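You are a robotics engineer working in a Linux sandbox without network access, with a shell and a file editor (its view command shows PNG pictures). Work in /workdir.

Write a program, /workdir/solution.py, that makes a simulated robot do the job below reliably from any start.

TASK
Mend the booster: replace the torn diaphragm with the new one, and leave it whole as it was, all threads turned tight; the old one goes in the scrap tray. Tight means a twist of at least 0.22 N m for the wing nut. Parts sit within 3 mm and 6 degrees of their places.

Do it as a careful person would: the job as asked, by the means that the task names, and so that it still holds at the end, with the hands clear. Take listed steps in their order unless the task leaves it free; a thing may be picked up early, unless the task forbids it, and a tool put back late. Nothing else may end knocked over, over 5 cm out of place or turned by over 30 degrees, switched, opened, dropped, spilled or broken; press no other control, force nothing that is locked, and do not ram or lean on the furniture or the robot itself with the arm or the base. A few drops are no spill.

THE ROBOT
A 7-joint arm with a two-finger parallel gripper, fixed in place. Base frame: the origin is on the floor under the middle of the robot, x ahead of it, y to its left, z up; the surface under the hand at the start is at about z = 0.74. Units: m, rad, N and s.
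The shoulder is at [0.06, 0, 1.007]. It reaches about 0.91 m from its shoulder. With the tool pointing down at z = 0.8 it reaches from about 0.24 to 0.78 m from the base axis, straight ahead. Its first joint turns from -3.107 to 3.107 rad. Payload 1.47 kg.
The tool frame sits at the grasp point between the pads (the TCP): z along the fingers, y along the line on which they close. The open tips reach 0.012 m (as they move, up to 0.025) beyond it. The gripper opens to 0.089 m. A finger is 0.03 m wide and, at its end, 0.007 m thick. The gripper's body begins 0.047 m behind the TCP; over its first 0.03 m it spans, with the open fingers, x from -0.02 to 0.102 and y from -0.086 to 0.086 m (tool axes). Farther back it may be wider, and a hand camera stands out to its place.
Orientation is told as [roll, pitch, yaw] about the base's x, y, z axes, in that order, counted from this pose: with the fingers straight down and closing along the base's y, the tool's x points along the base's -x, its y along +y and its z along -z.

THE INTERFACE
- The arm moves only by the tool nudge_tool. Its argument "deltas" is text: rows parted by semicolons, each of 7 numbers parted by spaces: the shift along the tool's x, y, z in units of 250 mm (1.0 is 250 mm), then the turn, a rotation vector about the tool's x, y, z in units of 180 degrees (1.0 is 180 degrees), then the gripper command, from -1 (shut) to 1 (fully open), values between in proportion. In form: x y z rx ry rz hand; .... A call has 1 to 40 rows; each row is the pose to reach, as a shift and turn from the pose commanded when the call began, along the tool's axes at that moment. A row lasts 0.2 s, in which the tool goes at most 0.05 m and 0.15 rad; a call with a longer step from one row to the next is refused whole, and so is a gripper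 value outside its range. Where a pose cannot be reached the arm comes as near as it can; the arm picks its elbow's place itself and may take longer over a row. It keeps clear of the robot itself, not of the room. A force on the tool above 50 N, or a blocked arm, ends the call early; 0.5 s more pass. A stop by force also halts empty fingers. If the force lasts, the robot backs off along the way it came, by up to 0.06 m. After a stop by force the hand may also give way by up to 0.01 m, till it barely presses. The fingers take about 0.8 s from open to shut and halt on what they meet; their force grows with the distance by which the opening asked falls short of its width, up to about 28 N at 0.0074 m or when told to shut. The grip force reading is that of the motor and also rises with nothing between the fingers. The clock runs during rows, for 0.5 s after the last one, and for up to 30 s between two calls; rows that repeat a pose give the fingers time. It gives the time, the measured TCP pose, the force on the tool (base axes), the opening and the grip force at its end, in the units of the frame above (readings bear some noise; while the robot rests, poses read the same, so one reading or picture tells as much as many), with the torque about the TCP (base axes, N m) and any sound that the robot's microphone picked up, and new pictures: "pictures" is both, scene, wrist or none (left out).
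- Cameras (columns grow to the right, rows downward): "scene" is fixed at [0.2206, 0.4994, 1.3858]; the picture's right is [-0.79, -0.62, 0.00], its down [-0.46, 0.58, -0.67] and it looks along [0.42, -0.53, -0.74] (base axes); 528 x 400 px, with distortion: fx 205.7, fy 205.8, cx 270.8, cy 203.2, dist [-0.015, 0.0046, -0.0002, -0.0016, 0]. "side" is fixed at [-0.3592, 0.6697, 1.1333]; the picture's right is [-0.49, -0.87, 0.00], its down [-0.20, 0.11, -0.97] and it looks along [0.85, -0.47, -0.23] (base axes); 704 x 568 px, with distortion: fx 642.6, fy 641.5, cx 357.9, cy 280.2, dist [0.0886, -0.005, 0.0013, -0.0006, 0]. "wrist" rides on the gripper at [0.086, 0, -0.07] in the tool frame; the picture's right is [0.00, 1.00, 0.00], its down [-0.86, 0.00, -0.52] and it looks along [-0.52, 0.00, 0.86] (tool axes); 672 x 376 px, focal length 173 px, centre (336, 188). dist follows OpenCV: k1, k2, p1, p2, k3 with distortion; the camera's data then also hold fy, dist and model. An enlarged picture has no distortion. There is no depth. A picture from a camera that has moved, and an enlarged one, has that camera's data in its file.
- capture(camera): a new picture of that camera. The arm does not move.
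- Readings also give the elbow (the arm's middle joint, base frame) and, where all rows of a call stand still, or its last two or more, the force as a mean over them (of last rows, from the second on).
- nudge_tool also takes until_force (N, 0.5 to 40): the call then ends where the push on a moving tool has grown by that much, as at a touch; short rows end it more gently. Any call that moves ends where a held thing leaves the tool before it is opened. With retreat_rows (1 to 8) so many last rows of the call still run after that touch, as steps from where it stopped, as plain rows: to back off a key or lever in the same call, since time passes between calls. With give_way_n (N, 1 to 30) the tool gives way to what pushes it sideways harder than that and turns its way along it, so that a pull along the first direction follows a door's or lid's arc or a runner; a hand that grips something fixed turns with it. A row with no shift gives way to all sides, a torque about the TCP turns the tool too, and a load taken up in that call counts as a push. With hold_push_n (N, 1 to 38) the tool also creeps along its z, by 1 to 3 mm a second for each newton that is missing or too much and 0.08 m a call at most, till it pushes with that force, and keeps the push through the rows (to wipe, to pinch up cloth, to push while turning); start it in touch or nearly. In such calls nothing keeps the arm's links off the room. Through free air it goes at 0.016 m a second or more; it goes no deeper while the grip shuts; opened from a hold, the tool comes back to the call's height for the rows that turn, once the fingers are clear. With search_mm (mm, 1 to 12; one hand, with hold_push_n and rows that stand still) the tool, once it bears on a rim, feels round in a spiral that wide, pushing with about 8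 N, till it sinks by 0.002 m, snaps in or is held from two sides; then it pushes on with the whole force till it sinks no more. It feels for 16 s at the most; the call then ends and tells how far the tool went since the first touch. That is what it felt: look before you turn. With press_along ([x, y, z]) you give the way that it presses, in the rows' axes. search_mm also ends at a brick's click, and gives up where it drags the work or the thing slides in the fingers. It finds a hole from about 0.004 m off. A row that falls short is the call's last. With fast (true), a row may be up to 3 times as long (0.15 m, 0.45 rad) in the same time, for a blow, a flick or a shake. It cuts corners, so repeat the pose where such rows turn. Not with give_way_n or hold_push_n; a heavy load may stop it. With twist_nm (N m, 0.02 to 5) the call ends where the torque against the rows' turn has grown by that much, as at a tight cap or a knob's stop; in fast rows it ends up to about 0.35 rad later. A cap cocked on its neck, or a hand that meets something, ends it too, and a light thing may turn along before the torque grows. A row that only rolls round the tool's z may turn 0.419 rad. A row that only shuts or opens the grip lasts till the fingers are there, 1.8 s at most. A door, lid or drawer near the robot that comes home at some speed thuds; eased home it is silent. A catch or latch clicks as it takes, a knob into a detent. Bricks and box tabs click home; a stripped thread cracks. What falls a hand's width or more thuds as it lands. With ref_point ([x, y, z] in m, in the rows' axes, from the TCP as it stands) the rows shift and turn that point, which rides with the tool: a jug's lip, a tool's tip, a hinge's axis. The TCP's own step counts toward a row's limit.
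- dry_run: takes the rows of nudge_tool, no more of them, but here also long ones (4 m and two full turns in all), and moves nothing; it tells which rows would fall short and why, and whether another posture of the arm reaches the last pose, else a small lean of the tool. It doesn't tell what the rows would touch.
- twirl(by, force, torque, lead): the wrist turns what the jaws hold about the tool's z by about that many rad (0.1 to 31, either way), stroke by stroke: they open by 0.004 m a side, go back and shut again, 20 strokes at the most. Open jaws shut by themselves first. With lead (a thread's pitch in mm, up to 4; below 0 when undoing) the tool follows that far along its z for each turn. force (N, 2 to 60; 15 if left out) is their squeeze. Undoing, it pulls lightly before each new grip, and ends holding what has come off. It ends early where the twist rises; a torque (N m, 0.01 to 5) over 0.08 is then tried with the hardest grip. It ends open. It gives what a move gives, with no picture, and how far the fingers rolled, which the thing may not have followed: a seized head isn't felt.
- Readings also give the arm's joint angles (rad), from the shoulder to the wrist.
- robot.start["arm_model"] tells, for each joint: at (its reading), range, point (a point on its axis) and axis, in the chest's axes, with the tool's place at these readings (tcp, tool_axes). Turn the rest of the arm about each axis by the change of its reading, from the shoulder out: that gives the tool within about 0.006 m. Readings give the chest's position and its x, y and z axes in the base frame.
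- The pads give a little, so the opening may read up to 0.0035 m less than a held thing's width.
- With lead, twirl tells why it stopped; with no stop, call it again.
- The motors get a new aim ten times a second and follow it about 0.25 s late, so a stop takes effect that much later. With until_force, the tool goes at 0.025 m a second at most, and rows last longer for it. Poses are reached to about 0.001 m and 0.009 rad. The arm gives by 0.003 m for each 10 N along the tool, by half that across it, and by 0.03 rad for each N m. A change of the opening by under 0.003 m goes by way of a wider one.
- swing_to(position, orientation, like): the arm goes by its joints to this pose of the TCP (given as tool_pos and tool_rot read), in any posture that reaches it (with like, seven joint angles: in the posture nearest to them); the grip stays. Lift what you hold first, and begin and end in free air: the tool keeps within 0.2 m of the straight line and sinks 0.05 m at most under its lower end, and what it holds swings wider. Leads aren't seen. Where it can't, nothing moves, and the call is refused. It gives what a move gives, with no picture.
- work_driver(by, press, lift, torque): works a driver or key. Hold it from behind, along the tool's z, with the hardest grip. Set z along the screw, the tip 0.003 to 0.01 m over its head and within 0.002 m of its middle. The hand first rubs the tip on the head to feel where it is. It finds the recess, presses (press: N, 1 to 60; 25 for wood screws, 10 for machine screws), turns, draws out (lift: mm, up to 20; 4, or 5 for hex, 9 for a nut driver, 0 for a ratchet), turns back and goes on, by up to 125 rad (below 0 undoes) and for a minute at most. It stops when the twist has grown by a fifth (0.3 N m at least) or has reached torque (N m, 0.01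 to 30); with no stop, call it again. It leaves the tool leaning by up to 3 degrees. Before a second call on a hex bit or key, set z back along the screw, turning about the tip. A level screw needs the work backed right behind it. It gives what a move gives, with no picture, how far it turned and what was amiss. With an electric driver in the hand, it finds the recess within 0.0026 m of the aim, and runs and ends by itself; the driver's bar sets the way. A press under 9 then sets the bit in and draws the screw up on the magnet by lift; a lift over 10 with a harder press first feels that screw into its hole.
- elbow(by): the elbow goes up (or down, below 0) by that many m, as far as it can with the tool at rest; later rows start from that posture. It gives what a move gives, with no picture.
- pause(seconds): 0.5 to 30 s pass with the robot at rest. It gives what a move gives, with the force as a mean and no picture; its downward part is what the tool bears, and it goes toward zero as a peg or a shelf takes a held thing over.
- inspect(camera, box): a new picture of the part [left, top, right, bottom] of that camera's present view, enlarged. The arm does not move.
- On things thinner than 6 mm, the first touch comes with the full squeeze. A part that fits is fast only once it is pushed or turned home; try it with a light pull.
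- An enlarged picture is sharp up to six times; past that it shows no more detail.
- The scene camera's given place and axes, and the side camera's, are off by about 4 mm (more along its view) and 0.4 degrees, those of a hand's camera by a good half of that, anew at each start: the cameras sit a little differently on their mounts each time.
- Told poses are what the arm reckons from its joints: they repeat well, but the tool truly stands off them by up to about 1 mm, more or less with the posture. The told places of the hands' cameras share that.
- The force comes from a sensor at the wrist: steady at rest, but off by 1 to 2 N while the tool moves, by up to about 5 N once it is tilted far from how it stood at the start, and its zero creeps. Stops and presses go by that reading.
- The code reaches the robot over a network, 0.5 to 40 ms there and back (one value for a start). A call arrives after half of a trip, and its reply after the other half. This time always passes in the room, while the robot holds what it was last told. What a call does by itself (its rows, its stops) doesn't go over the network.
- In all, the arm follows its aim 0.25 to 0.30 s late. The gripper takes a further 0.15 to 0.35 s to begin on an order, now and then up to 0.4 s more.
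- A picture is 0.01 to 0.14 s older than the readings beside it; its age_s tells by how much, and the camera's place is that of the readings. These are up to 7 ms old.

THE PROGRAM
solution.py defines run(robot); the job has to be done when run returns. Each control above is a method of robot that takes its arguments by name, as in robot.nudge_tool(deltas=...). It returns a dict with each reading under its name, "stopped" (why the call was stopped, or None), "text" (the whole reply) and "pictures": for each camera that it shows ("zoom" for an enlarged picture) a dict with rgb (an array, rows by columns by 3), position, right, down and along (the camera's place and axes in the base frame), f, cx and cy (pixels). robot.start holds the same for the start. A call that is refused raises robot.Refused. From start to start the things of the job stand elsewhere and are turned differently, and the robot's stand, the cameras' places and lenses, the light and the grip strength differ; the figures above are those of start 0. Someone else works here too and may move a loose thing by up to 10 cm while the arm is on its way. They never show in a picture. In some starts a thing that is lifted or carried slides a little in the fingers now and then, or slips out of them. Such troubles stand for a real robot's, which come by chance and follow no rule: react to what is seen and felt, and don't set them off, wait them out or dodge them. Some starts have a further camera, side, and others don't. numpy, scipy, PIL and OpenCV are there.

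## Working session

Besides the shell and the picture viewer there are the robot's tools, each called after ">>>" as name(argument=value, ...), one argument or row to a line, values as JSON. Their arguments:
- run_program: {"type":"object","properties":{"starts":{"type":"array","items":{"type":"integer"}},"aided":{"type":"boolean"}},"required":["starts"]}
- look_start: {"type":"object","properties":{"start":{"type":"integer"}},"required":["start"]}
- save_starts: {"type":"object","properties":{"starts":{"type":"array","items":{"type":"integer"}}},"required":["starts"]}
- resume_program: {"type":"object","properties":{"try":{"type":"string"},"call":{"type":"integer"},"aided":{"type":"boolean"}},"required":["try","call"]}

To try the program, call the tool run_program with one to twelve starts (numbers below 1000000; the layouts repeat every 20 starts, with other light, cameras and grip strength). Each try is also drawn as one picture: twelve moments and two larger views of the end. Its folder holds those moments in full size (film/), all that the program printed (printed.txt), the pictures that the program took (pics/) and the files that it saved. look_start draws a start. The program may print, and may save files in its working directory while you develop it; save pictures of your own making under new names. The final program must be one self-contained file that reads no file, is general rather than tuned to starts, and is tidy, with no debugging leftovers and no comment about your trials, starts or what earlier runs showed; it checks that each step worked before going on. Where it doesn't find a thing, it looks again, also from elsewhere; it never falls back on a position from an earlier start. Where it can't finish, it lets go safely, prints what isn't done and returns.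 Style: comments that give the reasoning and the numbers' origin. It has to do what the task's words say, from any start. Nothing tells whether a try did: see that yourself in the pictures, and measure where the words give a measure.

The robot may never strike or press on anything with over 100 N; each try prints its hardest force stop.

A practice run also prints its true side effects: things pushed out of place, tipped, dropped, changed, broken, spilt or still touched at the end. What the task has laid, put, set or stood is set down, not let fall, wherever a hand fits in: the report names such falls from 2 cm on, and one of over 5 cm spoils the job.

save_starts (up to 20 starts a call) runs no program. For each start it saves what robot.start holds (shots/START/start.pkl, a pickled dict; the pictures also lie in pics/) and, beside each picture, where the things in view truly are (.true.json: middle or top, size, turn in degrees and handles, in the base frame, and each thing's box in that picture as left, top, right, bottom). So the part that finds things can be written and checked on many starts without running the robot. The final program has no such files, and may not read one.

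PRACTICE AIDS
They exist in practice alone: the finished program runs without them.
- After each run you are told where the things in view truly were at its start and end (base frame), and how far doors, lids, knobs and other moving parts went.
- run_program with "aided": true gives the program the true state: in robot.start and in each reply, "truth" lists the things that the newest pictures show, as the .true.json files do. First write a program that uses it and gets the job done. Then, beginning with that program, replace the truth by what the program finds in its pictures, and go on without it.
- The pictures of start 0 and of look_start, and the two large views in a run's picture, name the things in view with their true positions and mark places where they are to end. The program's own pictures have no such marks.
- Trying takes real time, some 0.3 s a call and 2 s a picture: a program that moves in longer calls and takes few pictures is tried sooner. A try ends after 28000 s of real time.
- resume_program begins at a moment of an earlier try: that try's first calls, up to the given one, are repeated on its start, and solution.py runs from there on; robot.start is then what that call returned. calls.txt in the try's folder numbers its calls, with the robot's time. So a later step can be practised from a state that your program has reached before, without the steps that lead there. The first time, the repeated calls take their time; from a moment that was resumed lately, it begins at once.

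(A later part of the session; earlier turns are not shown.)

```bash
cd /workdir; cat src/a_geometry.py src/b_models.py src/d_arm.py
```

```text
import contextlib
import copy
import functools
import itertools

import cv2
import numpy as np
from scipy.spatial import ConvexHull
from scipy.spatial.transform import Rotation

MM = 0.001
DEG = np.pi / 180


# --------------------------------------------------------------------------------------
# Poses are 4 x 4 matrices.
# --------------------------------------------------------------------------------------

def pose(x=0.0, y=0.0, z=0.0, yaw=0.0):
    c, s = np.cos(yaw), np.sin(yaw)
    return np.array([[c, -s, 0, x], [s, c, 0, y], [0, 0, 1, z], [0, 0, 0, 1.0]])


def step(six):
    """The pose of a shift and a rotation vector; many of them give many poses."""
    six = np.asarray(six, float)
    out = np.zeros(six.shape[:-1] + (4, 4))
    out[..., :3, :3] = Rotation.from_rotvec(six[..., 3:]).as_matrix()
    out[..., :3, 3] = six[..., :3]
    out[..., 3, 3] = 1
    return out


def unstep(T):
    return np.r_[T[:3, 3], Rotation.from_matrix(T[:3, :3]).as_rotvec()]


def inv(T):
    return np.linalg.inv(T)


def apply(T, points):
    return np.asarray(points) @ T[:3, :3].T + T[:3, 3]


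def raised(T, by):
    return pose(z=by) @ T


def at_height(T, z):
    return raised(T, z - T[2, 3])


def yaw_of(T):
    return np.arctan2(T[1, 0], T[0, 0])


def tilt_of(T):
    return np.arccos(np.clip(T[2, 2], -1, 1))


def level(T):
    """The upright pose nearest to T."""
    return pose(*T[:3, 3], np.arctan2(T[1, 0] - T[0, 1], T[0, 0] + T[1, 1]))


def gap(A, B):
    """How far apart two poses are, seen from above."""
    return float(np.hypot(*(A[:2, 3] - B[:2, 3])))


def wrap(angle, period=2 * np.pi):
    return (angle + period / 2) % period - period / 2


def grid(*axes):
    return np.stack(np.meshgrid(*axes, indexing="ij"), -1).reshape(-1, len(axes))


def span(half, pitch):
    n = int(round(half / pitch))
    return np.arange(-n, n + 1) * pitch


# --------------------------------------------------------------------------------------
# Shapes serve both to fit outlines to pictures and to keep the hand clear of things.
# --------------------------------------------------------------------------------------

def ring(r, z, x=0.0, y=0.0):
    n = 4 * int(np.clip(r, 4, 12))
    a = np.arange(n) * 2 * np.pi / n
    return np.c_[x + r * np.cos(a), y + r * np.sin(a), np.full(n, float(z))]


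def lathe(*profile, x=0.0, y=0.0):
    """A round solid from its (radius, height) pairs."""
    return np.vstack([ring(r, z, x, y) for r, z in profile])


def block(xs, ys, zs):
    return grid(xs, ys, zs).astype(float)


def rounded(half_x, half_y, r, z):
    """The outline of a rectangle with round corners."""
    a = np.radians([q + k for q in (0, 90, 180, 270) for k in (1, 22, 45, 68, 89)])
    x, y = np.cos(a), np.sin(a)
    return np.c_[np.sign(x) * (half_x - r) + r * x, np.sign(y) * (half_y - r) + r * y, np.full(len(a), float(z))]


def both(*clouds):
    """Each cloud of points, and the same half a turn round."""
    return [c * s for c in clouds for s in ([1, 1, 1], [-1, -1, 1])]


class Shape:
    """Convex solids (point clouds) with closed lines and coloured spots on them, all given in mm."""

    def __init__(self, solids, lines=(), tints=None, contrast=1.0, pitch=1.5):
        self.solids, self.lines, self.contrast = list(solids), list(lines), contrast
        self.tints = {name: np.asarray(spots, float) for name, spots in (tints or {}).items()}
        self.corners = np.vstack(self.solids) * MM
        self.radius = np.hypot(*self.corners[:, :2].T).max()
        self.planes, edges = [], []
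        for cloud in self.solids:
            hull = ConvexHull(cloud)
            normals = hull.equations[:, :3]
            self.planes.append(np.unique(np.round(hull.equations * [1, 1, 1, MM], 7), axis=0))
            for i, k in itertools.product(range(len(normals)), range(3)):
                j = hull.neighbors[i, k]
                if j > i and normals[i] @ normals[j] < 0.9999:
                    edges.append((*cloud[np.delete(hull.simplices[i], k)], normals[i], normals[j]))
        for line in self.lines:
            edges += [(a, b, np.zeros(3), np.zeros(3)) for a, b in zip(line, np.roll(line, 1, 0))]
        rows = []
        for a, b, left, right in edges:
            length = np.linalg.norm(b - a)
            n = max(1, int(round(length / pitch)))
            rows += [np.r_[(a + (b - a) * (k + 0.5) / n) * MM, (b - a) / n * MM, left, right] for k in range(n)]
        rows = np.array(rows)
        # An edge shows only where no other solid lies against it or covers it.
        at, out = rows[:, :3], 0.3 * MM
        beside = [at + out * (a - 0.3 * b) for a, b in ((rows[:, 6:9], rows[:, 9:]), (rows[:, 9:], rows[:, 6:9]))]
        covered = np.minimum(*map(self.distance, beside)) < -0.01 * MM
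        rows = rows[~covered & (self.distance(at) > -0.2 * MM)]
        self.points, self.runs, self.left, self.right = np.split(rows, 4, axis=1)

    def seen_from(self, T):
        """The same shape in other axes, in which its pose is T."""
        moved, turn = copy.copy(self), T[:3, :3].T
        moved.corners, moved.points = apply(T, self.corners), apply(T, self.points)
        moved.runs, moved.left, moved.right = self.runs @ turn, self.left @ turn, self.right @ turn
        moved.planes = [p @ inv(T) for p in self.planes]
        moved.tints = {name: apply(T, spots * MM) / MM for name, spots in self.tints.items()}
        return moved

    def distance(self, points):
        """A lower bound of the distance from each point to the shape; below 0 inside."""
        return np.min([(points @ p[:, :3].T + p[:, 3]).max(1) for p in self.planes], axis=0)

    def hides(self, points, eye, skin=0.15 * MM):
        """Which points the shape, less a thin skin, hides from the eye."""
        hidden = np.zeros(len(points), bool)
        for p in self.planes:
            start = points @ p[:, :3].T + p[:, 3] + skin
            rate = (eye - points) @ p[:, :3].T + 1e-12
            cross = -start / rate
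            enter = np.where(rate < 0, cross, 0).max(1).clip(0, None)
            leave = np.where(rate > 0, cross, 1).min(1).clip(None, 1)
            hidden |= enter < leave
        return hidden

    def outline(self, eye):
        """Which edge points show from the eye: silhouettes, folds of over 35 degrees, and lines."""
        ray = eye - self.points
        left, right = (ray * self.left).sum(1), (ray * self.right).sum(1)
        fold = (self.left * self.right).sum(1) < np.cos(35 * DEG)
        shown = np.flatnonzero((left * right < 0) | (fold & (left >= 0) & (right >= 0)))
        return shown[~self.hides(self.points[shown], eye)]
# --------------------------------------------------------------------------------------
# The things and the hand. Sizes (mm) were measured by fitting outlines to close pictures
# taken from several sides. Each thing's origin is the middle of its underside, and its
# x runs along the line of the studs.
# --------------------------------------------------------------------------------------

STUD = 36          # the studs stand this far to either side of the pump's axis
STUD_TOP = 158.8
PISTONS = np.array([(13 * np.cos(a), 13 * np.sin(a)) for a in np.radians([90, 210, 330])])


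def lugs(low, high):
    return both(lathe((8.5, low), (8.5, high), x=STUD), block((22, STUD), (-7, 7), (low, high)))


def barb(*profile):
    return lathe(*profile)[:, [0, 2, 1]] + [0, 0, 9.7]


def diaphragm(**looks):
    return Shape([lathe((26, 6.4), (26, 16.6), (25, 17.5), (23, 18)), lathe((16, 0), (16, 6.4))],
                 [ring(6.55, 18, x, y) for x, y in PISTONS], **looks)


def joined(*placed, **looks):
    """One shape from (shape, x, z) triples."""
    return Shape([solid + [x, 0, z] for shape, x, z in placed for solid in shape.solids],
                 [line + [x, 0, z] for shape, x, z in placed for line in shape.lines], **looks)


BODY = Shape([block((-69.8, 69.8), (-54.8, 54.8), (0, 5.7)), lathe((28.5, 5.7), (28.5, 78.5))]
             + both(*(lathe((7.2, 5.7), (7.2, 7.7), x=57, y=y) for y in (-42, 42)),
                    block((26, 44.7), (-9, 9), (62.8, 75)),
                    lathe((3, 75), (3, STUD_TOP - 1.3), (2, STUD_TOP), x=STUD)),
             [ring(17.1, 78.5)], pitch=2.5)

PISTON_SPOTS = {"light": np.c_[PISTONS, [18] * 3], "dark": np.c_[-1.3 * PISTONS, [18] * 3]}
NEW_DIAPHRAGM = diaphragm(tints=PISTON_SPOTS, contrast=1.0)     # white pistons on black
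OLD_DIAPHRAGM = diaphragm(tints=PISTON_SPOTS, contrast=0.15)    # ochre pistons on brown

VALVES = [(x, y, 14) for x in (-13, 13) for y in (-9, 9)]
PLATE = Shape([lathe((26, 0), (26, 14))] + lugs(3, 11),
              both(ring(3.65, 11, STUD)) + [ring(r, 14) for r in (5.55, 22.1, 23.6)]
              + [ring(5.55, z, x, y) for x, y, z in VALVES], tints={"red": VALVES})

HEAD = Shape([lathe((26, 0), (26, 15.7), (23.5, 18.2), (19, 20.9), (14, 22)), lathe((14, 16), (14, 31.8))]
             + lugs(0.6, 8.6) + both(barb((7.6, 22), (7.6, 33.5)), barb((5.7, 33.5), (5.7, 39), (4.3, 46))),
             both(ring(3.65, 8.6, STUD)),
             tints={"red": [(0, y, 12) for y in (31, 36, 41)], "blue": [(0, -y, 12) for y in (31, 36, 41)]})

BAR = Shape([block((-46.9, 46.9), (-9.9, 9.9), (0, 10))], both(ring(3.85, 10, STUD)))

WING = np.array([(x, y, z) for y in (-1.8, 1.8)
                 for x, z in ((6, 2), (11, 3), (18, 12), (17.4, 20.3), (13.4, 21.3), (6.8, 11.4))])
NUT = Shape([lathe((7.55, 0), (7.55, 10.3), (6.95, 11.4))] + both(WING), [ring(3.4, 11.4)], pitch=1.0)

TRAY = Shape(both(block((-57, 57), (47.5, 50), (0, 24)), block((62.5, 65), (-42, 42), (0, 24)))
             + [block((-62, 62), (-47, 47), (0, 4))], pitch=3,
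             tints={"red": np.c_[grid((-48, 0, 48), (-34, 34)), [12] * 6]})
TRAY_FLOOR = 4 * MM

# Heights of the parts' undersides over the bench when the pump is whole.
SEATS = {"diaphragm": 72, "plate": 90, "head": 104, "bar": 136, "nut": 146}
WHOLE_PUMP = joined((BODY, 0, 0), (OLD_DIAPHRAGM, 0, SEATS["diaphragm"]), (PLATE, 0, SEATS["plate"]),
                    (HEAD, 0, SEATS["head"]), (BAR, 0, SEATS["bar"]), pitch=2.5,
                    tints={"blue": [(x, y, 6) for x in (-62, -40, 40, 62) for y in (-28, 28)]
                           + [(x, y, 6) for x in (-30, 0, 30) for y in (-47, 47)]})

# The hand's frame is the tool's, turned upright: z points up, the jaws close along y, and
# the camera stands out on the -x side.
FLIP = np.diag([-1.0, 1, -1, 1])
OPEN = 0.0888


def tip_reach(opening):
    """How far the fingertips reach beyond the TCP; the fingers swing on links of 55 mm."""
    def swing(width):
        return np.sqrt(0.055 ** 2 - (width / 2 - 0.0089) ** 2)
    return 0.012 + swing(opening) - swing(OPEN)


@functools.lru_cache(None)
def hand_shape(opening_mm, whole):
    """The fingers and the palm, which hide things from the camera; if whole, also the rest of the hand."""
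    y, tip, share = opening_mm / 2, -tip_reach(opening_mm * MM) / MM, opening_mm * MM / OPEN
    link = np.vstack([block((-14, 14), (y + 3, y + 19), (tip + 38, tip + 52)),
                      block((-14, 14), (52 + 34 * share,), (37 + 28 * share,)), block((-14, 14), (12, 50), (70,))])
    solids = both(block((-15.5, 15.5), (y, y + 6.5), (tip, tip + 40)),
                  block((-10, 10), (y + 6, y + 14), (tip + 9, tip + 45)), link)
    solids.append(np.vstack([block((-22, 22), (-51, 51), (45,)), block((-37, 37), (-51, 51), (150,))]))
    if whole:
        solids += [block((33, 56), (-25, 25), (80, 116)), block((-110, -75), (-13, 13), (63, 96)),
                   block((-85, -37), (-13, 13), (88, 125)), lathe((45, 150), (45, 260))]
    return Shape(solids, pitch=6)
# --------------------------------------------------------------------------------------
# The arm.
# --------------------------------------------------------------------------------------

class Trouble(Exception):
    """A step did not work."""


class Arm:
    """Moves the hand. Rows count from the pose last commanded, so that pose is kept, as aim."""

    SHIFT, TURN, ROLL = 0.04, 0.14, 0.40    # per row, a little under the interface's limits
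    TOUCH = 6.0                             # N; the reading is off by up to 2 N in motion
    WRIST_ROOM = 2.6                        # of the last joint's 3.05 rad; wrist_at errs by up to 0.4

    def __init__(self, robot):
        self.robot = robot
        self.note(robot.start)
        self.aim, self.grip = self.pose, OPEN
        self.load = None    # the opening at which a part is being held
        model = robot.start["arm_model"]
        _, shoulder, _, elbow, _, wrist, last = np.array(model["point"])
        self.shoulder = shoulder @ np.array(robot.start["chest axes"]) + robot.start["chest position"]
        self.length = np.linalg.norm(elbow - shoulder) + np.linalg.norm(wrist - elbow)
        flange = -np.array(model["axis"][6])
        self.wrist_up = abs((wrist - model["tcp"]) @ flange)
        self.wrist_back = np.linalg.norm(np.cross(wrist - last, flange))

    def note(self, reply):
        self.pose = pose(*reply["tool_pos"])
        self.pose[:3, :3] = Rotation.from_euler("xyz", reply["tool_rot"]).as_matrix()
        self.force = np.array(reply.get("mean force") or reply["force"])
        self.twist, self.opening = reply["wrist_torque"][2], reply["opening"]
        self.wrist = reply["joint angles"][6]

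    def bearing(self, T):
        return np.arctan2(*(T[:2, 3] - self.shoulder[:2])[::-1])

    def wrist_at(self, T):
        """About where the last joint stands at this pose: at 0 the camera points away from the shoulder."""
        return wrap(self.bearing(T) - yaw_of(level(T)) - np.pi)

    def reaches(self, T):
        flange = apply(T, [0, 0, self.wrist_up]) - self.shoulder
        out = np.hypot(*flange[:2])
        return (out > 0.22 and np.hypot(out - self.wrist_back, flange[2]) < self.length - 2 * MM
                and abs(self.wrist_at(T)) < self.WRIST_ROOM)

    def send(self, rows, **options):
        """Run rows of (pose, opening) in one call; True if nothing stopped it."""
        start, lines, before = self.aim, [], np.zeros(3)
        for T, opening in rows:
            six = unstep(inv(start @ FLIP) @ T @ FLIP)
            angle = np.linalg.norm(six[3:])
            if angle > 2 and six[3:] @ before < 0:    # at half a turn, keep to the way round taken so far
                six[3:] *= 1 - 2 * np.pi / angle
            before = six[3:]
            lines.append(" ".join("%.6f" % v for v in (*six[:3] / 0.25, *six[3:] / np.pi, 2 * opening / OPEN - 1)))
        reply = self.robot.nudge_tool(deltas=";".join(lines), **options)
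        self.note(reply)
        self.aim, self.grip = rows[-1]
        if reply["stopped"]:
            # A guarded move is straight up or down, and its aim stays on that line.
            self.aim = at_height(start, self.pose[2, 3]) if "row's line" in reply["stopped"] else self.pose
        if self.load and self.opening < self.load - 4 * MM:
            self.load = None
            raise Trouble("the part slipped out of the fingers")
        return not reply["stopped"]

    def follow(self, poses, pace=SHIFT, rest=0, **options):
        """Go through the poses in rows of at most pace (m); True if nothing stopped the hand."""
        rows, last = [], self.aim
        for T, longest in zip(poses, np.broadcast_to(pace, len(poses))):
            six = unstep(inv(last) @ T)
            n = int(max(np.linalg.norm(six[:3]) / longest, np.linalg.norm(six[3:]) / self.TURN) + 0.999) or 1
            rows += [(last @ step(six * k / n), self.grip) for k in range(1, n + 1)]
            last = T
        # 21 rows turn by less than half a turn, which a row's rotation vector still tells apart.
        calls = [rows[k:k + 21] for k in range(0, len(rows), 21)] if "until_force" not in options else \
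            [rows[k:k + 38] for k in range(0, len(rows), 38)]
        calls[-1] = calls[-1] + rows[-1:] * rest
        return all(self.send(call, **options) for call in calls)

    def move(self, *poses):
        """Go through the poses in free air."""
        if not self.follow(poses, rest=1):
            raise Trouble("the hand met something on its way")
        # In free air the hand comes within 1.5 mm of its aim; a larger miss means that the aim was misjudged.
        miss = unstep(inv(self.aim) @ self.pose)
        if np.linalg.norm(miss[:3]) > 2.2 * MM or np.linalg.norm(miss[3:]) > 0.015:
            self.aim = self.pose

    def settle(self, target):
        """Reach a pose as well as the joints allow: they stick, and then move by about 1 mm."""
        self.move(target)
        for _ in range(2):
            miss = unstep(inv(self.pose) @ target)
            if np.linalg.norm(miss[:2]) < 0.7 * MM and np.linalg.norm(miss[3:]) < 0.008:
                break
            self.move(self.aim @ step(0.7 * miss))

    def line(self, target, count=12):
        """Even steps from the aim to the target, turning the way for which the wrist has room."""
        here = self.wrist + wrap(self.wrist_at(self.aim) - self.wrist)
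        turn = wrap(self.bearing(target) - self.bearing(self.aim)) - (self.wrist_at(target) - here)
        lean = unstep(pose(yaw=-turn) @ target @ inv(self.aim)) * [0, 0, 0, 1, 1, 1]
        poses = []
        for share in np.arange(1, count + 1) / count:
            poses.append(pose(yaw=share * turn) @ step(share * lean) @ self.aim)
            poses[-1][:3, 3] = (1 - share) * self.aim[:3, 3] + share * target[:3, 3]
        return poses

    def glide(self, z, force=TOUCH):
        """Go straight up or down to a height, on guard; True if the way was free."""
        return self.follow([at_height(self.aim, z)], pace=5 * MM, until_force=force)

    def touch_down(self, z, beyond=4 * MM):
        """Go down to where a touch is due at height z, the last of it slowly; True if something was touched."""
        near = min(z + 3 * MM, self.aim[2, 3])
        return not self.follow([at_height(self.aim, near), at_height(self.aim, z - beyond)],
                               pace=[4 * MM, 1 * MM], until_force=self.TOUCH)

    def feel_in(self):
        """Have the robot feel for the hole that the held part has just missed; True if the part sank in."""
        down = (self.aim @ FLIP)[:3, :3].T @ [0, 0, -1]
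        if not self.send([(self.aim, self.grip)] * 30, hold_push_n=8, search_mm=3.5, press_along=down.tolist()):
            return True
        self.aim = self.pose
        self.move(raised(self.aim, 8 * MM))
        return False

        """Open or shut the fingers; such a row lasts till they are there."""
        if opening > 0:
            self.load = None
        if abs(opening - self.grip) > 0.5 * MM:
            self.send([(self.aim, min(opening, OPEN))] * 3)

    def rolls(self, start, angle, rise, opening):
        """Rows that turn the hand about its own axis (above 0: anticlockwise from above) as it rises."""
        n = int(abs(angle) / self.ROLL) + 1
        return [(raised(start @ pose(yaw=angle * k / n), rise * k / n), opening) for k in range(1, n + 1)]
```

```bash
cd /workdir; cat src/c_vision.py dev/debug.py
```

```text
# --------------------------------------------------------------------------------------
# Vision: outlines of the shapes, fitted to the edges in the hand camera's pictures.
# --------------------------------------------------------------------------------------

DARK = 20.0        # grey levels added before taking ratios, so that grain in the dark counts little
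FAINT = 0.03       # a change of brightness per pixel that is as likely wood grain as an edge
GRAIN = 0.05       # the same for the coarse search, per width of its blur
FINE = 0.6 * MM    # how closely the shapes match the things
# From logarithms of red, green and blue to 0 (not that colour) .. 1. The bench has r - g up to 0.2.
TINTS = {"red": lambda r, g, b: (r - g - 0.3) / 0.2, "blue": lambda r, g, b: (b - r - 0.05) / 0.2}


def sample(image, pixels):
    """The image at rows of pixel places; nought outside it."""
    pixels = np.ascontiguousarray(pixels, np.float32)
    parts = np.array_split(pixels, len(pixels) // 30000 + 1)
    return np.concatenate([cv2.remap(image, part, None, cv2.INTER_LINEAR) for part in parts])


class View:
    """One picture of the hand camera, white-balanced, with the hand's pose at the time."""

    def __init__(self, picture, hand, opening, mount, white):
        self.smooth = cv2.GaussianBlur((picture["rgb"] / white).astype(np.float32), (0, 0), 0.9)
        self.f, self.centre = picture["f"], np.array([picture["cx"], picture["cy"]])
        self.hand, self.camera = hand, hand @ mount
        self.fingers = (hand_shape(round(opening / MM), False), hand)

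    def pixels(self, points):
        """Where points, given in the camera's axes, lie in the picture."""
        return self.centre + self.f * points[..., :2] / np.maximum(points[..., 2:], 1e-3)

    def project(self, points):
        return self.pixels(apply(inv(self.camera), points))

    def inside(self, pixels, margin=2):
        return ((pixels >= margin) & (pixels < np.array(self.smooth.shape[1::-1]) - 1 - margin)).all(-1)

    def free_sight(self, points, blockers=()):
        """Which points of the room lie in the picture with neither the hand nor a blocker before them."""
        seen = self.inside(self.project(points))
        for shape, T in (self.fingers, *blockers):
            back = inv(T)
            seen[seen] = ~shape.hides(apply(back, points[seen]), apply(back, self.camera[:3, 3]), skin=-0.3 * MM)
        return seen

    def outline(self, shape, T, blockers=()):
        shown = shape.outline(apply(inv(T), self.camera[:3, 3]))
        return shown[self.free_sight(apply(T, shape.points[shown]), blockers)]

    def edges_near(self, shape, shown, to_camera, reach):
        """Look across each outline point for the likeliest edge within reach (m).

        Gives the normals, the places found, each point's share of the outline's length,
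        how clear its edge is (0 to 1), and the size of a pixel (m)."""
        points = apply(to_camera, shape.points[shown])
        at = self.pixels(points)
        run = self.pixels(apply(to_camera, shape.points[shown] + shape.runs[shown])) - at
        length = np.linalg.norm(run, axis=1) + 1e-9
        along = run / length[:, None]
        normal = along[:, ::-1] * [1, -1]
        pixel = np.median(points[:, 2]) / self.f
        wide = max(reach / pixel, 1.5)
        offsets = span(wide + 1.5, 0.5)
        line = at[:, None] + offsets[:, None] * normal[:, None]
        profile = np.mean([sample(self.smooth, line + k * along[:, None]) for k in (-1.5, 0, 1.5)], axis=0)
        slope = np.linalg.norm(profile[:, 2:] - profile[:, :-2], axis=2)
        contrast = slope / (profile[:, 1:-1].mean(2) + DARK)
        before, here, after = slope[:, :-2], slope[:, 1:-1], slope[:, 2:]
        clear = contrast[:, 1:-1] ** 2 / (contrast[:, 1:-1] ** 2 + FAINT ** 2) * ((here >= before) & (here > after))
        best = (clear * np.exp(-0.5 * (offsets[2:-2] / (0.7 * wide)) ** 2)).argmax(1)
        a, b, c, clear = (v[np.arange(len(best)), best] for v in (before, here, after, clear))
        offset = offsets[2:-2][best] + np.clip(0.25 * (a - c) / np.minimum(a - 2 * b + c, -1e-6), -0.25, 0.25)
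        return normal, at + offset[:, None] * normal, length / length.sum(), clear, pixel

    def directions(self, blur):
        """Each pixel's edge direction as a doubled-angle vector: long at a clear edge, short in clutter."""
        light = np.log(cv2.GaussianBlur(self.smooth, (0, 0), 0.4 * blur) + DARK)
        gx, gy = (cv2.Sobel(light, cv2.CV_32F, *order) * blur / 8 for order in ((1, 0), (0, 1)))
        xx, yy, xy = (cv2.GaussianBlur(v.sum(2), (0, 0), 0.7 * blur) for v in (gx * gx, gy * gy, gx * gy))
        return np.dstack([yy - xx, -2 * xy]) / (xx + yy + GRAIN ** 2)[..., None]

    def tint_match(self, shape, poses):
        """How well (0 to 1) the picture has the shape's colours where each pose puts them."""
        to_camera = (inv(self.camera) @ poses).astype(np.float32)
        match, light = np.ones(len(poses)), {}
        for name, spots in shape.tints.items():
            at = self.pixels(spots * MM @ to_camera[:, :3, :3].transpose(0, 2, 1) + to_camera[:, None, :3, 3])
            r, g, b = np.log(sample(self.smooth, at) + 5).transpose(2, 0, 1)
            if name in TINTS:
                match = np.minimum(match, np.clip(TINTS[name](r, g, b), 0, 1).mean(1))
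            else:
                light[name] = np.median(g, axis=1)
                match *= self.inside(at).all(1)
        if light:
            match = np.minimum(match, np.clip((light["light"] - light["dark"]) / shape.contrast, 0, 1))
        return match

    def scan(self, shape, poses, pitch, blockers=None):
        """Score (-1 to 1) poses that lie about pitch (m) apart by how well the outline runs along edges.

        With blockers, even an empty list, what they and the fingers hide is left out."""
        to_camera = (inv(self.camera) @ poses).astype(np.float32)
        field = self.directions(max(0.6 * pitch * self.f / np.median(to_camera[:, 2, 3]), 1.0))
        # Poses that are seen from about the same side share one outline.
        eyes = -np.einsum("nji,nj->ni", to_camera[:, :3, :3], to_camera[:, :3, 3])
        sides = np.round(4 * eyes / np.linalg.norm(eyes, axis=1, keepdims=True)) @ [1, 9, 81]
        scores = np.full(len(poses), -1.0)
        for side in np.unique(sides):
            group = np.flatnonzero(sides == side)
            typical = group[np.linalg.norm(eyes[group] - eyes[group].mean(0), axis=1).argmin()]
            shown = shape.outline(eyes[typical]) if blockers is None else self.outline(shape, poses[typical], blockers)
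            if len(shown) < 12:
                continue
            length = np.cumsum(np.linalg.norm(shape.runs[shown], axis=1))
            shown = shown[np.searchsorted(length, np.linspace(0, length[-1], 122)[1:-1])]
            points, runs = shape.points[shown].astype(np.float32), shape.runs[shown].astype(np.float32)
            for chunk in np.array_split(group, len(group) // 2000 + 1):
                turn = to_camera[chunk, :3, :3].transpose(0, 2, 1)
                p, t = points @ turn + to_camera[chunk, None, :3, 3], runs @ turn
                dx, dy = (t[..., k] * p[..., 2] - p[..., k] * t[..., 2] for k in (0, 1))
                found = sample(field, self.pixels(p))
                scores[chunk] = ((found[..., 0] * (dx * dx - dy * dy) + found[..., 1] * 2 * dx * dy)
                                 / (dx * dx + dy * dy + 1e-20)).mean(1)
        return scores

    def candidates(self, shape, poses, pitch, count):
        """The likeliest few of many poses, each at a place of its own."""
        poses = poses[self.inside(self.project(poses[:, :3, 3]))]
        match = self.tint_match(shape, poses) if len(poses) else np.zeros(0)
        poses, match = poses[match > 0.3], match[match > 0.3]
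        if not len(poses):
            return []
        scores, best = self.scan(shape, poses, pitch) + 0.3 * match, []
        while len(best) < count and scores.max() > 0:
            best.append(poses[scores.argmax()])
            scores[np.linalg.norm(poses[:, :3, 3] - best[-1][:3, 3], axis=1) < 4 * pitch] = 0
        return best

    def locate(self, shape, T, slack, blockers=()):
        """The shape's pose within slack of T (along and about its own axes), and how well (0 to 1) it fits."""
        slack = np.array(slack, float)
        lever = np.r_[1, 1, 1, [0.6 * shape.radius] * 3]
        left = slack * lever
        for pitch in np.array([3.2, 1.6, 0.8]) * MM:
            if left.max() > 2.5 * pitch or pitch < MM:
                poses = T @ step(grid(*(span(half, pitch) for half in left)) / lever)
                T = poses[(self.scan(shape, poses, pitch, blockers) + 0.2 * self.tint_match(shape, poses)).argmax()]
                left = np.minimum(left, 1.5 * pitch)
        T, support, _ = fit(shape, [self], T, np.minimum(slack, 2 * MM / lever), 1.2 * MM, blockers)
        return T, support * min(1.0, 0.3 + 2 * self.tint_match(shape, T[None])[0])


def fit(shape, views, T, slack, reach, blockers=(), mount_slack=(0,) * 6):
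    """Move T till the shape's outline lies on the edges of all views.

    slack says how far T may be off along and about its own axes (0: not at all), reach
    how far off an edge may lie at first. With mount_slack the camera's mount is fitted too.
    Gives the pose, the share of the outline that has an edge, and the mount's correction."""
    slack = np.r_[slack, mount_slack]
    free = np.flatnonzero(slack)
    x = np.zeros(12)

    def to_camera(view, x):
        return inv(view.camera @ step(x[6:])) @ T @ step(x[:6])

    support = 0.0
    for radius in np.r_[np.geomspace(reach, FINE, 4), FINE]:
        found = []
        for view in views:
            shown = view.outline(shape, view.camera @ to_camera(view, x), blockers)
            if len(shown) >= 12:
                found.append((view, shape.points[shown], *view.edges_near(shape, shown, to_camera(view, x), radius)))
        if not found:
            return T, 0.0, np.eye(4)

        def misses(x):
            return np.concatenate([((view.pixels(apply(to_camera(view, x), points)) - edge) * normal).sum(1) * pixel
                                   for view, points, normal, edge, _, _, pixel in found])

        share = np.concatenate([f[4] * f[5] for f in found])
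        pixel = np.concatenate([np.full(len(f[1]), f[6]) for f in found])
        scatter = np.maximum(0.3 * radius, 0.5 * pixel)
        for _ in range(3):
            miss = misses(x)
            slopes = np.stack([(misses(x + 1e-5 * np.eye(12)[k]) - miss) / 1e-5 for k in free], 1)
            # Neighbouring points err alike, so an outline counts as some 40 measures.
            weight = 40 * share / scatter ** 2 / (1 + (miss / scatter) ** 2) ** 2
            prior = slack[free] ** -2.0
            x[free] -= np.linalg.solve(slopes.T @ (slopes * weight[:, None]) + np.diag(prior),
                                       slopes.T @ (weight * miss) + prior * x[free])
        support = float(share @ np.exp(-0.5 * (misses(x) / (1.5 * scatter)) ** 2)) / len(found)
    return T @ step(x[:6]), support, step(x[6:])


# ======== development logging ========
import pickle, time, sys
np.set_printoptions(suppress=True, precision=2, linewidth=200)
_S = {'t': 0, 'n': 0, 'calls': 0, 'job': None, 'truth': None, 'depth': 0}
def _p(*a): print('%6.1f c%-3d' % (_S['t'], _S['calls']) + '  ' * _S['depth'], *a)
def _rel(T):
    j = _S['job']
    if j is not None and j.body.pose is not None: T = inv(j.body.pose) @ T
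    return '(%.1f %.1f %.1f y%.1f t%.1f)' % (*T[:3, 3] * 1e3, yaw_of(level(T)) / DEG, tilt_of(T) / DEG)
_names = {id(v): k for k, v in list(globals().items()) if isinstance(v, Shape)}
_seen_from = Shape.seen_from
def _sf(self, T):
    m = _seen_from(self, T); m.base = (self, T); return m
Shape.seen_from = _sf
def _base(shape, T):
    if hasattr(shape, 'base'): return _names[id(shape.base[0])], T @ shape.base[1]
    return _names[id(shape)], T
_vinit = View.__init__
def _vi(self, picture, hand, opening, mount, white):
    _vinit(self, picture, hand, opening, mount, white); _S['n'] += 1; self.n = _S['n']
    cv2.imwrite('view%03d.jpg' % self.n, picture['rgb'][:, :, ::-1], [cv2.IMWRITE_JPEG_QUALITY, 97])
    _log.append(('view', self.n, dict(f=picture['f'], cx=picture['cx'], cy=picture['cy']), hand, opening, mount, white, _S['truth']))
View.__init__ = _vi
_log = []
_locate = View.locate
def _lo(self, shape, T, slack, blockers=()):
    R, q = _locate(self, shape, T, slack, blockers); name, U = _base(shape, R)
    _log.append(('locate', self.n, name, _base(shape, T)[1], U, q, slack, [(_names[id(s)], B) for s, B in blockers], self.camera))
    if self.f > 200 or q > 0.5: _p('  locate v%d %s %s q%.2f moved %s' % (self.n, name, _rel(U), q, unstep(inv(T) @ R) * ([1e3] * 3 + [1 / DEG] * 3)))
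    return R, q
View.locate = _lo
def _wrap(cls, name, after=None):
    f = getattr(cls, name)
    def g(self, *a, **k):
        tag = ' '.join(x.name if isinstance(x, Thing) else _rel(x) if getattr(x, 'shape', 0) == (4, 4) else '%.4f' % x if isinstance(x, float) else '' for x in a)
        if after is None: _p(name, tag)
        _S['depth'] += 1
        try: r = f(self, *a, **k)
        finally: _S['depth'] -= 1
        if after: _p(name, tag, '->', r if isinstance(r, (bool, np.bool_, float)) else '', after(self, r))
        return r
    setattr(cls, name, g)
def _st(a, r): return '%s F%s Tz%.2f w%.1f j7 %.2f' % (_rel(a.pose), a.force.round(1), a.twist, a.opening * 1e3, a.wrist)
for _n in 'take_off take park scrap put_on screw_on tighten unscrew find let_go insert stand_clear survey set_down'.split(): _wrap(Job, _n)
for _n in 'touch_down glide feel_in settle'.split(): _wrap(Arm, _n, _st)
for _n in 'shut_on holds_to_thread turn_nut'.split(): _wrap(Job, _n, lambda j, r: _st(j.arm, r))
_wrap(Job, 'check_hold', lambda j, r: str(unstep(j.in_hand) * ([1e3] * 3 + [1 / DEG] * 3)) + _tr(j.held))
_wrap(Job, 'calibrate', lambda j, r: 'pump %s mount %s' % (unstep(j.body.pose) * ([1e3] * 3 + [1 / DEG] * 3), unstep(inv(_S['mount0']) @ j.mount) * 1e3))
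_wrap(Job, 'best_grasp', lambda j, r: _rel(r[0]) + ' w%.0f' % (r[1] * 1e3))
def _tr(thing):
    if not _S['truth']: return ''
    nm = {'new diaphragm': 'diaphragm'}.get(thing.name, 'wing nut' if 'nut' in thing.name else thing.name)
    return ' truth ' + ' '.join('%s y%s t%s' % (t.get('centre'), t['yaw'], t.get('tilt')) for t in _S['truth'] if t['name'] == nm)
class _Robot:
    def __init__(s, r): s.r = r; s.start = r.start; s.Refused = r.Refused
    def __getattr__(s, name):
        def call(**k):
            _S['calls'] += 1; rep = getattr(s.r, name)(**k); _S['t'] = rep.get('time', _S['t'])
            if rep.get('truth'): _S['truth'] = rep['truth']
            extra = [l for l in rep['text'].split('\n') if l.split(':')[0] not in ('time', 'tool_pos', 'tool_rot', 'force', 'mean force', 'wrist_torque', 'opening', 'finger_force', 'joint angles', 'elbow', 'chest position', 'chest axes', "joints allow a turn about the tool's z of")]
            extra = [l for l in extra if "row's line" not in l and name == 'nudge_tool']
            if extra: _p('  !!', extra)
            return rep
        return call
_jinit = Scene.__init__
def _ji(self, robot):
    _jinit(self, robot); _S['job'] = self; _S['mount0'] = self.mount
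Scene.__init__ = _ji
_run = run
def run(robot):
    t0 = time.process_time()
    try: _run(_Robot(robot))
    finally:
        j = _S['job']; pickle.dump(_log, open('log.pkl', 'wb')); print('cpu %.0f' % (time.process_time() - t0))
        if j.bench: cv2.imwrite('bench.png', j.bench.as_image(j.bench.bare)[::-1] * 255 + j.bench.as_image(j.bench.taken)[::-1] * 100)
```

```bash
cd /workdir; cat src/e_bench.py
```

```text
# --------------------------------------------------------------------------------------
# What stands where.
# --------------------------------------------------------------------------------------

SURE = 0.4     # in a close picture, more of a thing's outline than this lies on edges


class Thing:
    """period: the turn after which it looks the same. width, tips: how wide it is where it is
    gripped, across its y, and how high over its underside the fingertips then end (mm)."""

    def __init__(self, name, shape, period, width=0, tips=0):
        self.name, self.shape, self.period = name, shape, period
        self.width, self.tips = width * MM, tips * MM
        self.pose = None
        self.seat = None    # its place on the pump

    def grasp(self, turn=0.0):
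        """The hand's pose in the thing's axes."""
        return pose(z=self.tips + tip_reach(self.width), yaw=turn)

    def seated(self):
        """Whether it sits in its place, well within the task's 3 mm and 6 degrees."""
        miss = unstep(inv(self.seat) @ self.pose)
        return np.linalg.norm(miss[:3]) < 2.5 * MM and np.hypot(*miss[3:5]) < 3 * DEG


class Bench:
    """A map of the bench round the pump: where bare wood was seen, and where something else."""

    CELL, COLUMNS, ROWS = 6 * MM, 151, 111

    def __init__(self, pump):
        self.origin = pump @ pose(-self.CELL * (self.COLUMNS // 2), -self.CELL * (self.ROWS // 2))
        self.cells = apply(self.origin, grid(range(self.ROWS), range(self.COLUMNS), [0])[:, [1, 0, 2]] * self.CELL)
        self.near = np.linalg.norm(self.cells - pump[:3, 3], axis=1) < 0.2
        self.bare, self.taken = np.zeros((2, len(self.cells)), bool)

    def note(self, view, blockers):
        seen = np.linalg.norm((self.cells - view.camera[:3, 3])[:, :2], axis=1) < 0.45
        seen[seen] = view.free_sight(self.cells[seen], blockers)
        if (seen & self.near).sum() < 300:
            return
        # Most of what lies near the pump is bench. Its hue, unlike its brightness, outlasts shadows.
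        hue = np.diff(np.log(sample(view.smooth, view.project(self.cells)[None])[0] + 5), axis=1)
        other = (np.abs(hue / np.median(hue[seen & self.near], axis=0) - 1) > 0.5).any(1) & seen
        other = cv2.morphologyEx(self.as_image(other), cv2.MORPH_OPEN, np.ones((2, 2))).ravel() > 0
        self.bare[seen], self.taken[seen] = ~other[seen], other[seen]

    def as_image(self, mask):
        return mask.reshape(self.ROWS, self.COLUMNS).astype(np.uint8)

    def depth_in(self, mask, points):
        """How far inside the marked cells each point lies, seen from above."""
        depth = cv2.distanceTransform(self.as_image(mask), cv2.DIST_L2, 3) * self.CELL
        return sample(depth, apply(inv(self.origin), points)[None, :, :2] / self.CELL)[0]

    def headroom(self, points, things):
        """How far the points stay from unknown things, taken to rise as steeply as the leaflet (1.4 in 1)."""
        unknown = self.taken.copy()
        for thing in things:
            unknown &= np.hypot(*(self.cells - thing.pose[:3, 3])[:, :2].T) > thing.shape.radius + 15 * MM
        depth = self.depth_in(unknown, points) - self.depth_in(~unknown, points)
        return np.maximum((points[:, 2] - self.origin[2, 3]) / 1.4 - depth, -depth).min()


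def distance(shape, T, other, U):
    """About how far apart two shapes are; below 0 where they overlap."""
    apart = gap(T, U) - shape.radius - other.radius - 0.3 * np.ptp(shape.corners[:, 2]) * (tilt_of(T) > 0.05)
    if apart > 0.03:
        return apart
    return min(other.distance(apply(inv(U) @ T, shape.points)).min(),
               shape.distance(apply(inv(T) @ U, other.points)).min())


class Scene:
    """Finds things with the hand camera, and takes the hand among them."""

    def __init__(self, robot):
        self.robot, self.arm = robot, Arm(robot)
        self.picture = robot.start["pictures"]["wrist"]
        camera = pose(*self.picture["position"])
        camera[:3, :3] = Rotation.from_matrix(np.array([self.picture[k] for k in ("right", "down", "along")]).T).as_matrix()
        self.mount = inv(self.arm.pose) @ camera
        # The gripper's grey body fills the bottom of every picture and tells the colour cast.
        grey = np.median(self.picture["rgb"][335:370, 230:440], axis=(0, 1))
        self.white = grey / grey.mean()

        # The fingertips end about 2 mm over whatever the part rests on, or over the head's dome.
        self.body = Thing("pump", BODY, np.pi)
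        self.tray = Thing("scrap tray", TRAY, np.pi)
        self.old = Thing("torn diaphragm", OLD_DIAPHRAGM, 120 * DEG, 52, 9)
        self.new = Thing("new diaphragm", NEW_DIAPHRAGM, 120 * DEG, 52, 9)
        self.plate = Thing("valve plate", PLATE, np.pi, 52, 2)
        self.head = Thing("pump head", HEAD, 2 * np.pi, 28, 24)
        self.bar = Thing("clamp bar", BAR, np.pi, 20, 2)
        self.nuts = [Thing(name + " wing nut", NUT, np.pi, 14.4, 2.5) for name in ("first", "second")]
        self.things = [self.body, self.tray, self.old, self.new, self.plate, self.head, self.bar, *self.nuts]
        self.held = None       # the thing in the hand
        self.in_hand = None    # its pose in the hand's axes
        self.bench = None

    # ---- moving ----

    def standing(self, *but):
        return [t for t in self.things if t.pose is not None and t is not self.held and t not in but]

    def level_of(self, height_mm=0):
        return self.body.pose[2, 3] + height_mm * MM

    def clearance(self, hand, opening, *but):
        """How far the hand, coming straight down to this pose, stays from everything but those things."""
        shape, others = hand_shape(round(opening / MM), True), self.standing(*but)
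        return min(self.bench.headroom(apply(hand, shape.points), self.standing()),
                   *(distance(shape, raised(hand, up), t.shape, t.pose) for t in others for up in (0, 0.03, 0.06)))

    def hang(self, hand):
        """How far the fingertips or the held part reach below the TCP."""
        points = hand_shape(0, False).corners
        if self.held:
            points = np.vstack([points, apply(self.in_hand, self.held.shape.corners)])
        return -(points @ hand[2, :3]).min()

    def aloft(self, hand):
        """The pose, raised if need be to where the hand is free to move about.

        That is 15 mm over the nuts near the pump, and lower where knuckles and camera clear it."""
        free = np.interp(gap(hand, self.body.pose), [0.125, 0.21], [183, 60])
        return at_height(hand, max(hand[2, 3], self.level_of(free) + self.hang(hand)))

    def travel(self, target, opening=None):
        """Go up, across and down, each in a call of its own lest the lagging arm cut the corners."""
        arm = self.arm
        if gap(arm.aim, target) > 12 * MM or np.linalg.norm(unstep(inv(arm.aim) @ target)[3:]) > 0.2:
            if self.aloft(arm.aim)[2, 3] > arm.aim[2, 3] + MM:
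                arm.move(self.aloft(arm.aim))
            if opening is not None:
                arm.grip = opening
            arm.move(*map(self.aloft, arm.line(self.aloft(target))))
        if opening is not None:
            arm.set_grip(opening)
        if np.abs(arm.aim - target).max() > 0.2 * MM:
            arm.move(target)

    def handy_yaws(self, place):
        """The two yaws at which the jaws close across the line of the studs, the easier for the wrist first."""
        yaws = yaw_of(self.body.pose) + np.array([0, np.pi])
        return sorted(yaws, key=lambda yaw: abs(self.arm.wrist_at(pose(*place[:3], yaw))))

    # ---- seeing ----

    def view(self, picture):
        return View(picture, self.arm.pose, self.arm.opening, self.mount, self.white)

    def wide_view(self):
        return self.view(self.robot.capture(camera="wrist")["pictures"]["wrist"])

    def close_view(self, shape, T, margin):
        """An enlarged picture of a shape and what lies within margin of it."""
        points = apply(T, shape.corners[:, None] + margin * np.vstack([np.eye(3), -np.eye(3)])).reshape(-1, 3)
        points = apply(inv(self.arm.pose @ self.mount), points)
        at = self.picture["f"] * points[:, :2] / np.maximum(points[:, 2:], 0.01) + [self.picture["cx"], self.picture["cy"]]
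        size = np.array(self.picture["rgb"].shape[1::-1])
        low, high = np.clip([at.min(0), at.max(0)], 0, size)
        half = size * np.clip(((high - low) / size).max(), 0.2, 1) / 2    # enlarged five times at most
        middle = np.clip((low + high) / 2, half, size - half)
        box = [int(v) for v in np.r_[middle - half, middle + half]]
        return self.view(self.robot.inspect(camera="wrist", box=box)["pictures"]["zoom"])

    def blockers(self, *but):
        placed = [(t.shape, t.pose) for t in self.standing(*but)]
        if self.held and self.held not in but:
            placed.append((self.held.shape, self.arm.pose @ self.in_hand))
        return placed

    def measure(self, thing, T, slack):
        """Look from here for the thing within slack of T; if it is there, note its pose."""
        view = self.close_view(thing.shape, T, max(slack[:2]) + 3 * MM)
        near = [(shape, U) for shape, U in self.blockers(thing) if gap(T, U) < 0.16]
        T, support = view.locate(thing.shape, T, slack, near)
        if support > SURE:
            thing.pose = T
        return support > SURE

    def go_over(self, thing, T):
        """Take the hand to where its camera has a good view of the thing."""
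        top = apply(T, thing.shape.corners)[:, 2].max()
        place = np.r_[T[:2, 3], top + 0.04 + self.hang(np.eye(4))]
        hand = self.aloft(pose(*place, self.handy_yaws(place)[0]))
        # What lies at the end of the arm's reach is looked at from a little nearer.
        inward = np.r_[self.arm.shoulder[:2] - place[:2], 0]
        for share in np.arange(0, 0.2, 0.02):
            if self.arm.reaches(pose(*share * inward) @ hand):
                self.travel(pose(*share * inward) @ hand, None if self.held else OPEN)
                return True
        return False

    def vantages(self):
        """Wide pictures: from here, then from above the pump, before it and to either side."""
        yield self.wide_view()
        ahead = np.sign(apply(inv(self.body.pose), self.arm.shoulder)[1])
        for x, y in ((0, 0.04), (0.17, 0.1), (-0.17, 0.1)):
            place = apply(self.body.pose, [x, ahead * y, 0.23])
            for yaw in self.handy_yaws(place):
                if self.arm.reaches(pose(*place, yaw)):
                    self.travel(pose(*place, yaw), None if self.held else OPEN)
                    yield self.wide_view()

    def on_bench(self, thing, pitch):
        """Poses at which the thing might lie anywhere about the pump."""
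        turns = np.arange(0, thing.period - 0.01, 15 * DEG)
        return self.body.pose @ step(grid(span(0.42, pitch), span(0.28, pitch), [0], [0], [0], turns))

    def sightings(self, thing, view):
        """Where the thing seems to lie in a wide picture, the likeliest place first."""
        pitch = min(0.15 * thing.shape.radius, 8 * MM)
        found = [view.locate(thing.shape, T, [pitch, pitch, 0, 0, 0, 10 * DEG])
                 for T in view.candidates(thing.shape, self.on_bench(thing, pitch), pitch, 5)]
        return [(T, support) for T, support in sorted(found, key=lambda f: -f[1]) if support > SURE
                and all(distance(thing.shape, T, t.shape, t.pose) > -5 * MM for t in self.standing(thing))]

    def find(self, thing):
        """Measure where the thing is now: where it was last seen, or else anywhere on the bench."""
        slack = [8 * MM, 8 * MM, 0, 0, 0, 15 * DEG]
        if thing.pose is not None and self.go_over(thing, thing.pose) and self.measure(thing, thing.pose, slack):
            return
        thing.pose = None
        for view in self.vantages():
            for T, _ in self.sightings(thing, view)[:2]:
                if self.go_over(thing, T) and self.measure(thing, T, slack):
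                    return
        raise Trouble("the %s is nowhere to be seen" % thing.name)

    # ---- the first look round ----

    def spot_pump(self):
        """Find the pump roughly: in the first picture, or else from places along an arc before the robot."""
        arm, surface = self.arm, 0.74    # the task gives the bench's height roughly
        anywhere = step(grid(np.arange(0, 0.85, 0.008), span(0.8, 0.008), [surface], [0], [0], span(82.5, 15)[1:] * DEG))
        view = self.view(self.picture)
        for bearing in (0.0, 0.8, -0.8, None):
            found = [view.locate(WHOLE_PUMP, T, [12 * MM, 12 * MM, 0, 0, 0, 15 * DEG])
                     for T in view.candidates(WHOLE_PUMP, anywhere, 0.008, 4)]
            yield from (T for T, support in sorted(found, key=lambda f: -f[1])[:2] if support > SURE)
            if bearing is not None:
                place = arm.shoulder[:2] + 0.38 * np.array([np.cos(bearing), np.sin(bearing)])
                arm.move(at_height(arm.aim, surface + 0.38))
                arm.move(*arm.line(pose(*place, surface + 0.38, bearing - 2.0)))
                view = self.wide_view()

    def calibrate(self, rough):
        """Measure the pump and the camera's mount, which is some mm off; gives wide pictures on the way.

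        An error of the mount turns with the hand and the pump does not, so opposite views part the two."""
        arm, close, wide, found = self.arm, [], [], []
        self.body.pose = rough
        easy, other = self.handy_yaws(rough[:3, 3])
        across = arm.bearing(rough) - np.pi
        for yaw, ahead in ((other, 0), (across, 0), (easy, 0.07), (easy, 0)):
            hand = pose(*rough[:2, 3], self.level_of(225), yaw) @ pose(ahead)
            if not arm.reaches(hand):
                continue
            self.travel(hand, OPEN)
            view = self.close_view(WHOLE_PUMP, rough, 8 * MM)
            T, support = view.locate(WHOLE_PUMP, rough, [12 * MM, 12 * MM, 8 * MM, 0, 0, 4 * DEG])
            if support > SURE:
                close.append(view)
                found.append(T)
            elif not close:
                return None
            if not ahead:
                wide.append(self.wide_view())
        if len(close) < 3:
            return None
        # The pump as seen = the pump, less the mount's error; heights stay mixed up till the touch below.
        equations = np.vstack([np.c_[np.eye(3), -view.hand[:3, :2]] for view in close])
        answer = np.linalg.lstsq(equations, np.concatenate([T[:3, 3] for T in found]), rcond=None)[0]
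        pump, self.mount = pose(*answer[:3], yaw_of(found[-1])), pose(*answer[3:]) @ self.mount

        # The shut fingers, turned to pass between the nuts, feel the bar's height.
        self.body.pose = pump
        bar_top = self.level_of(SEATS["nut"]) + tip_reach(0)
        yaw = min(yaw_of(pump) + np.array([-0.5, 0.5]) * np.pi, key=lambda y: abs(arm.wrist_at(pose(*pump[:3, 3], y))))
        self.travel(pose(*pump[:2, 3], bar_top + 0.04, yaw), 0.0)
        if not arm.touch_down(bar_top + 6 * MM, beyond=16 * MM):
            return None
        lift = arm.pose[2, 3] - bar_top
        pump, self.mount = raised(pump, lift), raised(self.mount, lift)
        arm.move(raised(arm.aim, 0.05))

        for view in close + wide:
            view.camera = view.hand @ self.mount
        self.body.pose, support, correction = fit(WHOLE_PUMP, close, pump, [2 * MM, 2 * MM, 0, 0, 0, DEG], 1.5 * MM,
                                                  mount_slack=[2 * MM] * 3 + [0.3 * DEG] * 3)
        self.mount = self.mount @ correction
        for view in close + wide:
            view.camera = view.hand @ self.mount
        # The pump's y is to point along the head's red barb.
        heads = np.array([self.body.pose @ pose(z=SEATS["head"] * MM, yaw=yaw) for yaw in (0, np.pi)])
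        self.body.pose = self.body.pose @ pose(yaw=np.pi * sum(v.tint_match(HEAD, heads) for v in close).argmax())
        return wide if support > SURE else None

    def survey(self):
        """Find the pump, the tray and the new diaphragm, and map the bench."""
        told_mount = self.mount
        for rough in self.spot_pump():
            self.mount = told_mount
            views = self.calibrate(rough)
            if views:
                break
        else:
            self.body.pose = None
            raise Trouble("the pump is nowhere to be seen")
        for thing, seat in ((self.old, "diaphragm"), (self.plate, "plate"), (self.head, "head"), (self.bar, "bar")):
            thing.pose = thing.seat = self.body.pose @ pose(z=SEATS[seat] * MM)
        for nut, side in zip(self.nuts, (-1, 1)):
            nut.pose = nut.seat = self.body.pose @ pose(side * STUD * MM, 0, SEATS["nut"] * MM)
        self.new.seat = self.old.seat
        self.bench = Bench(self.body.pose)
        for thing in (self.tray, self.new):
            found = [f for view in views for f in self.sightings(thing, view)]
            if found:
                thing.pose = max(found, key=lambda f: f[1])[0]
            else:
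                self.find(thing)
        for view in views:
            self.bench.note(view, self.blockers())
```

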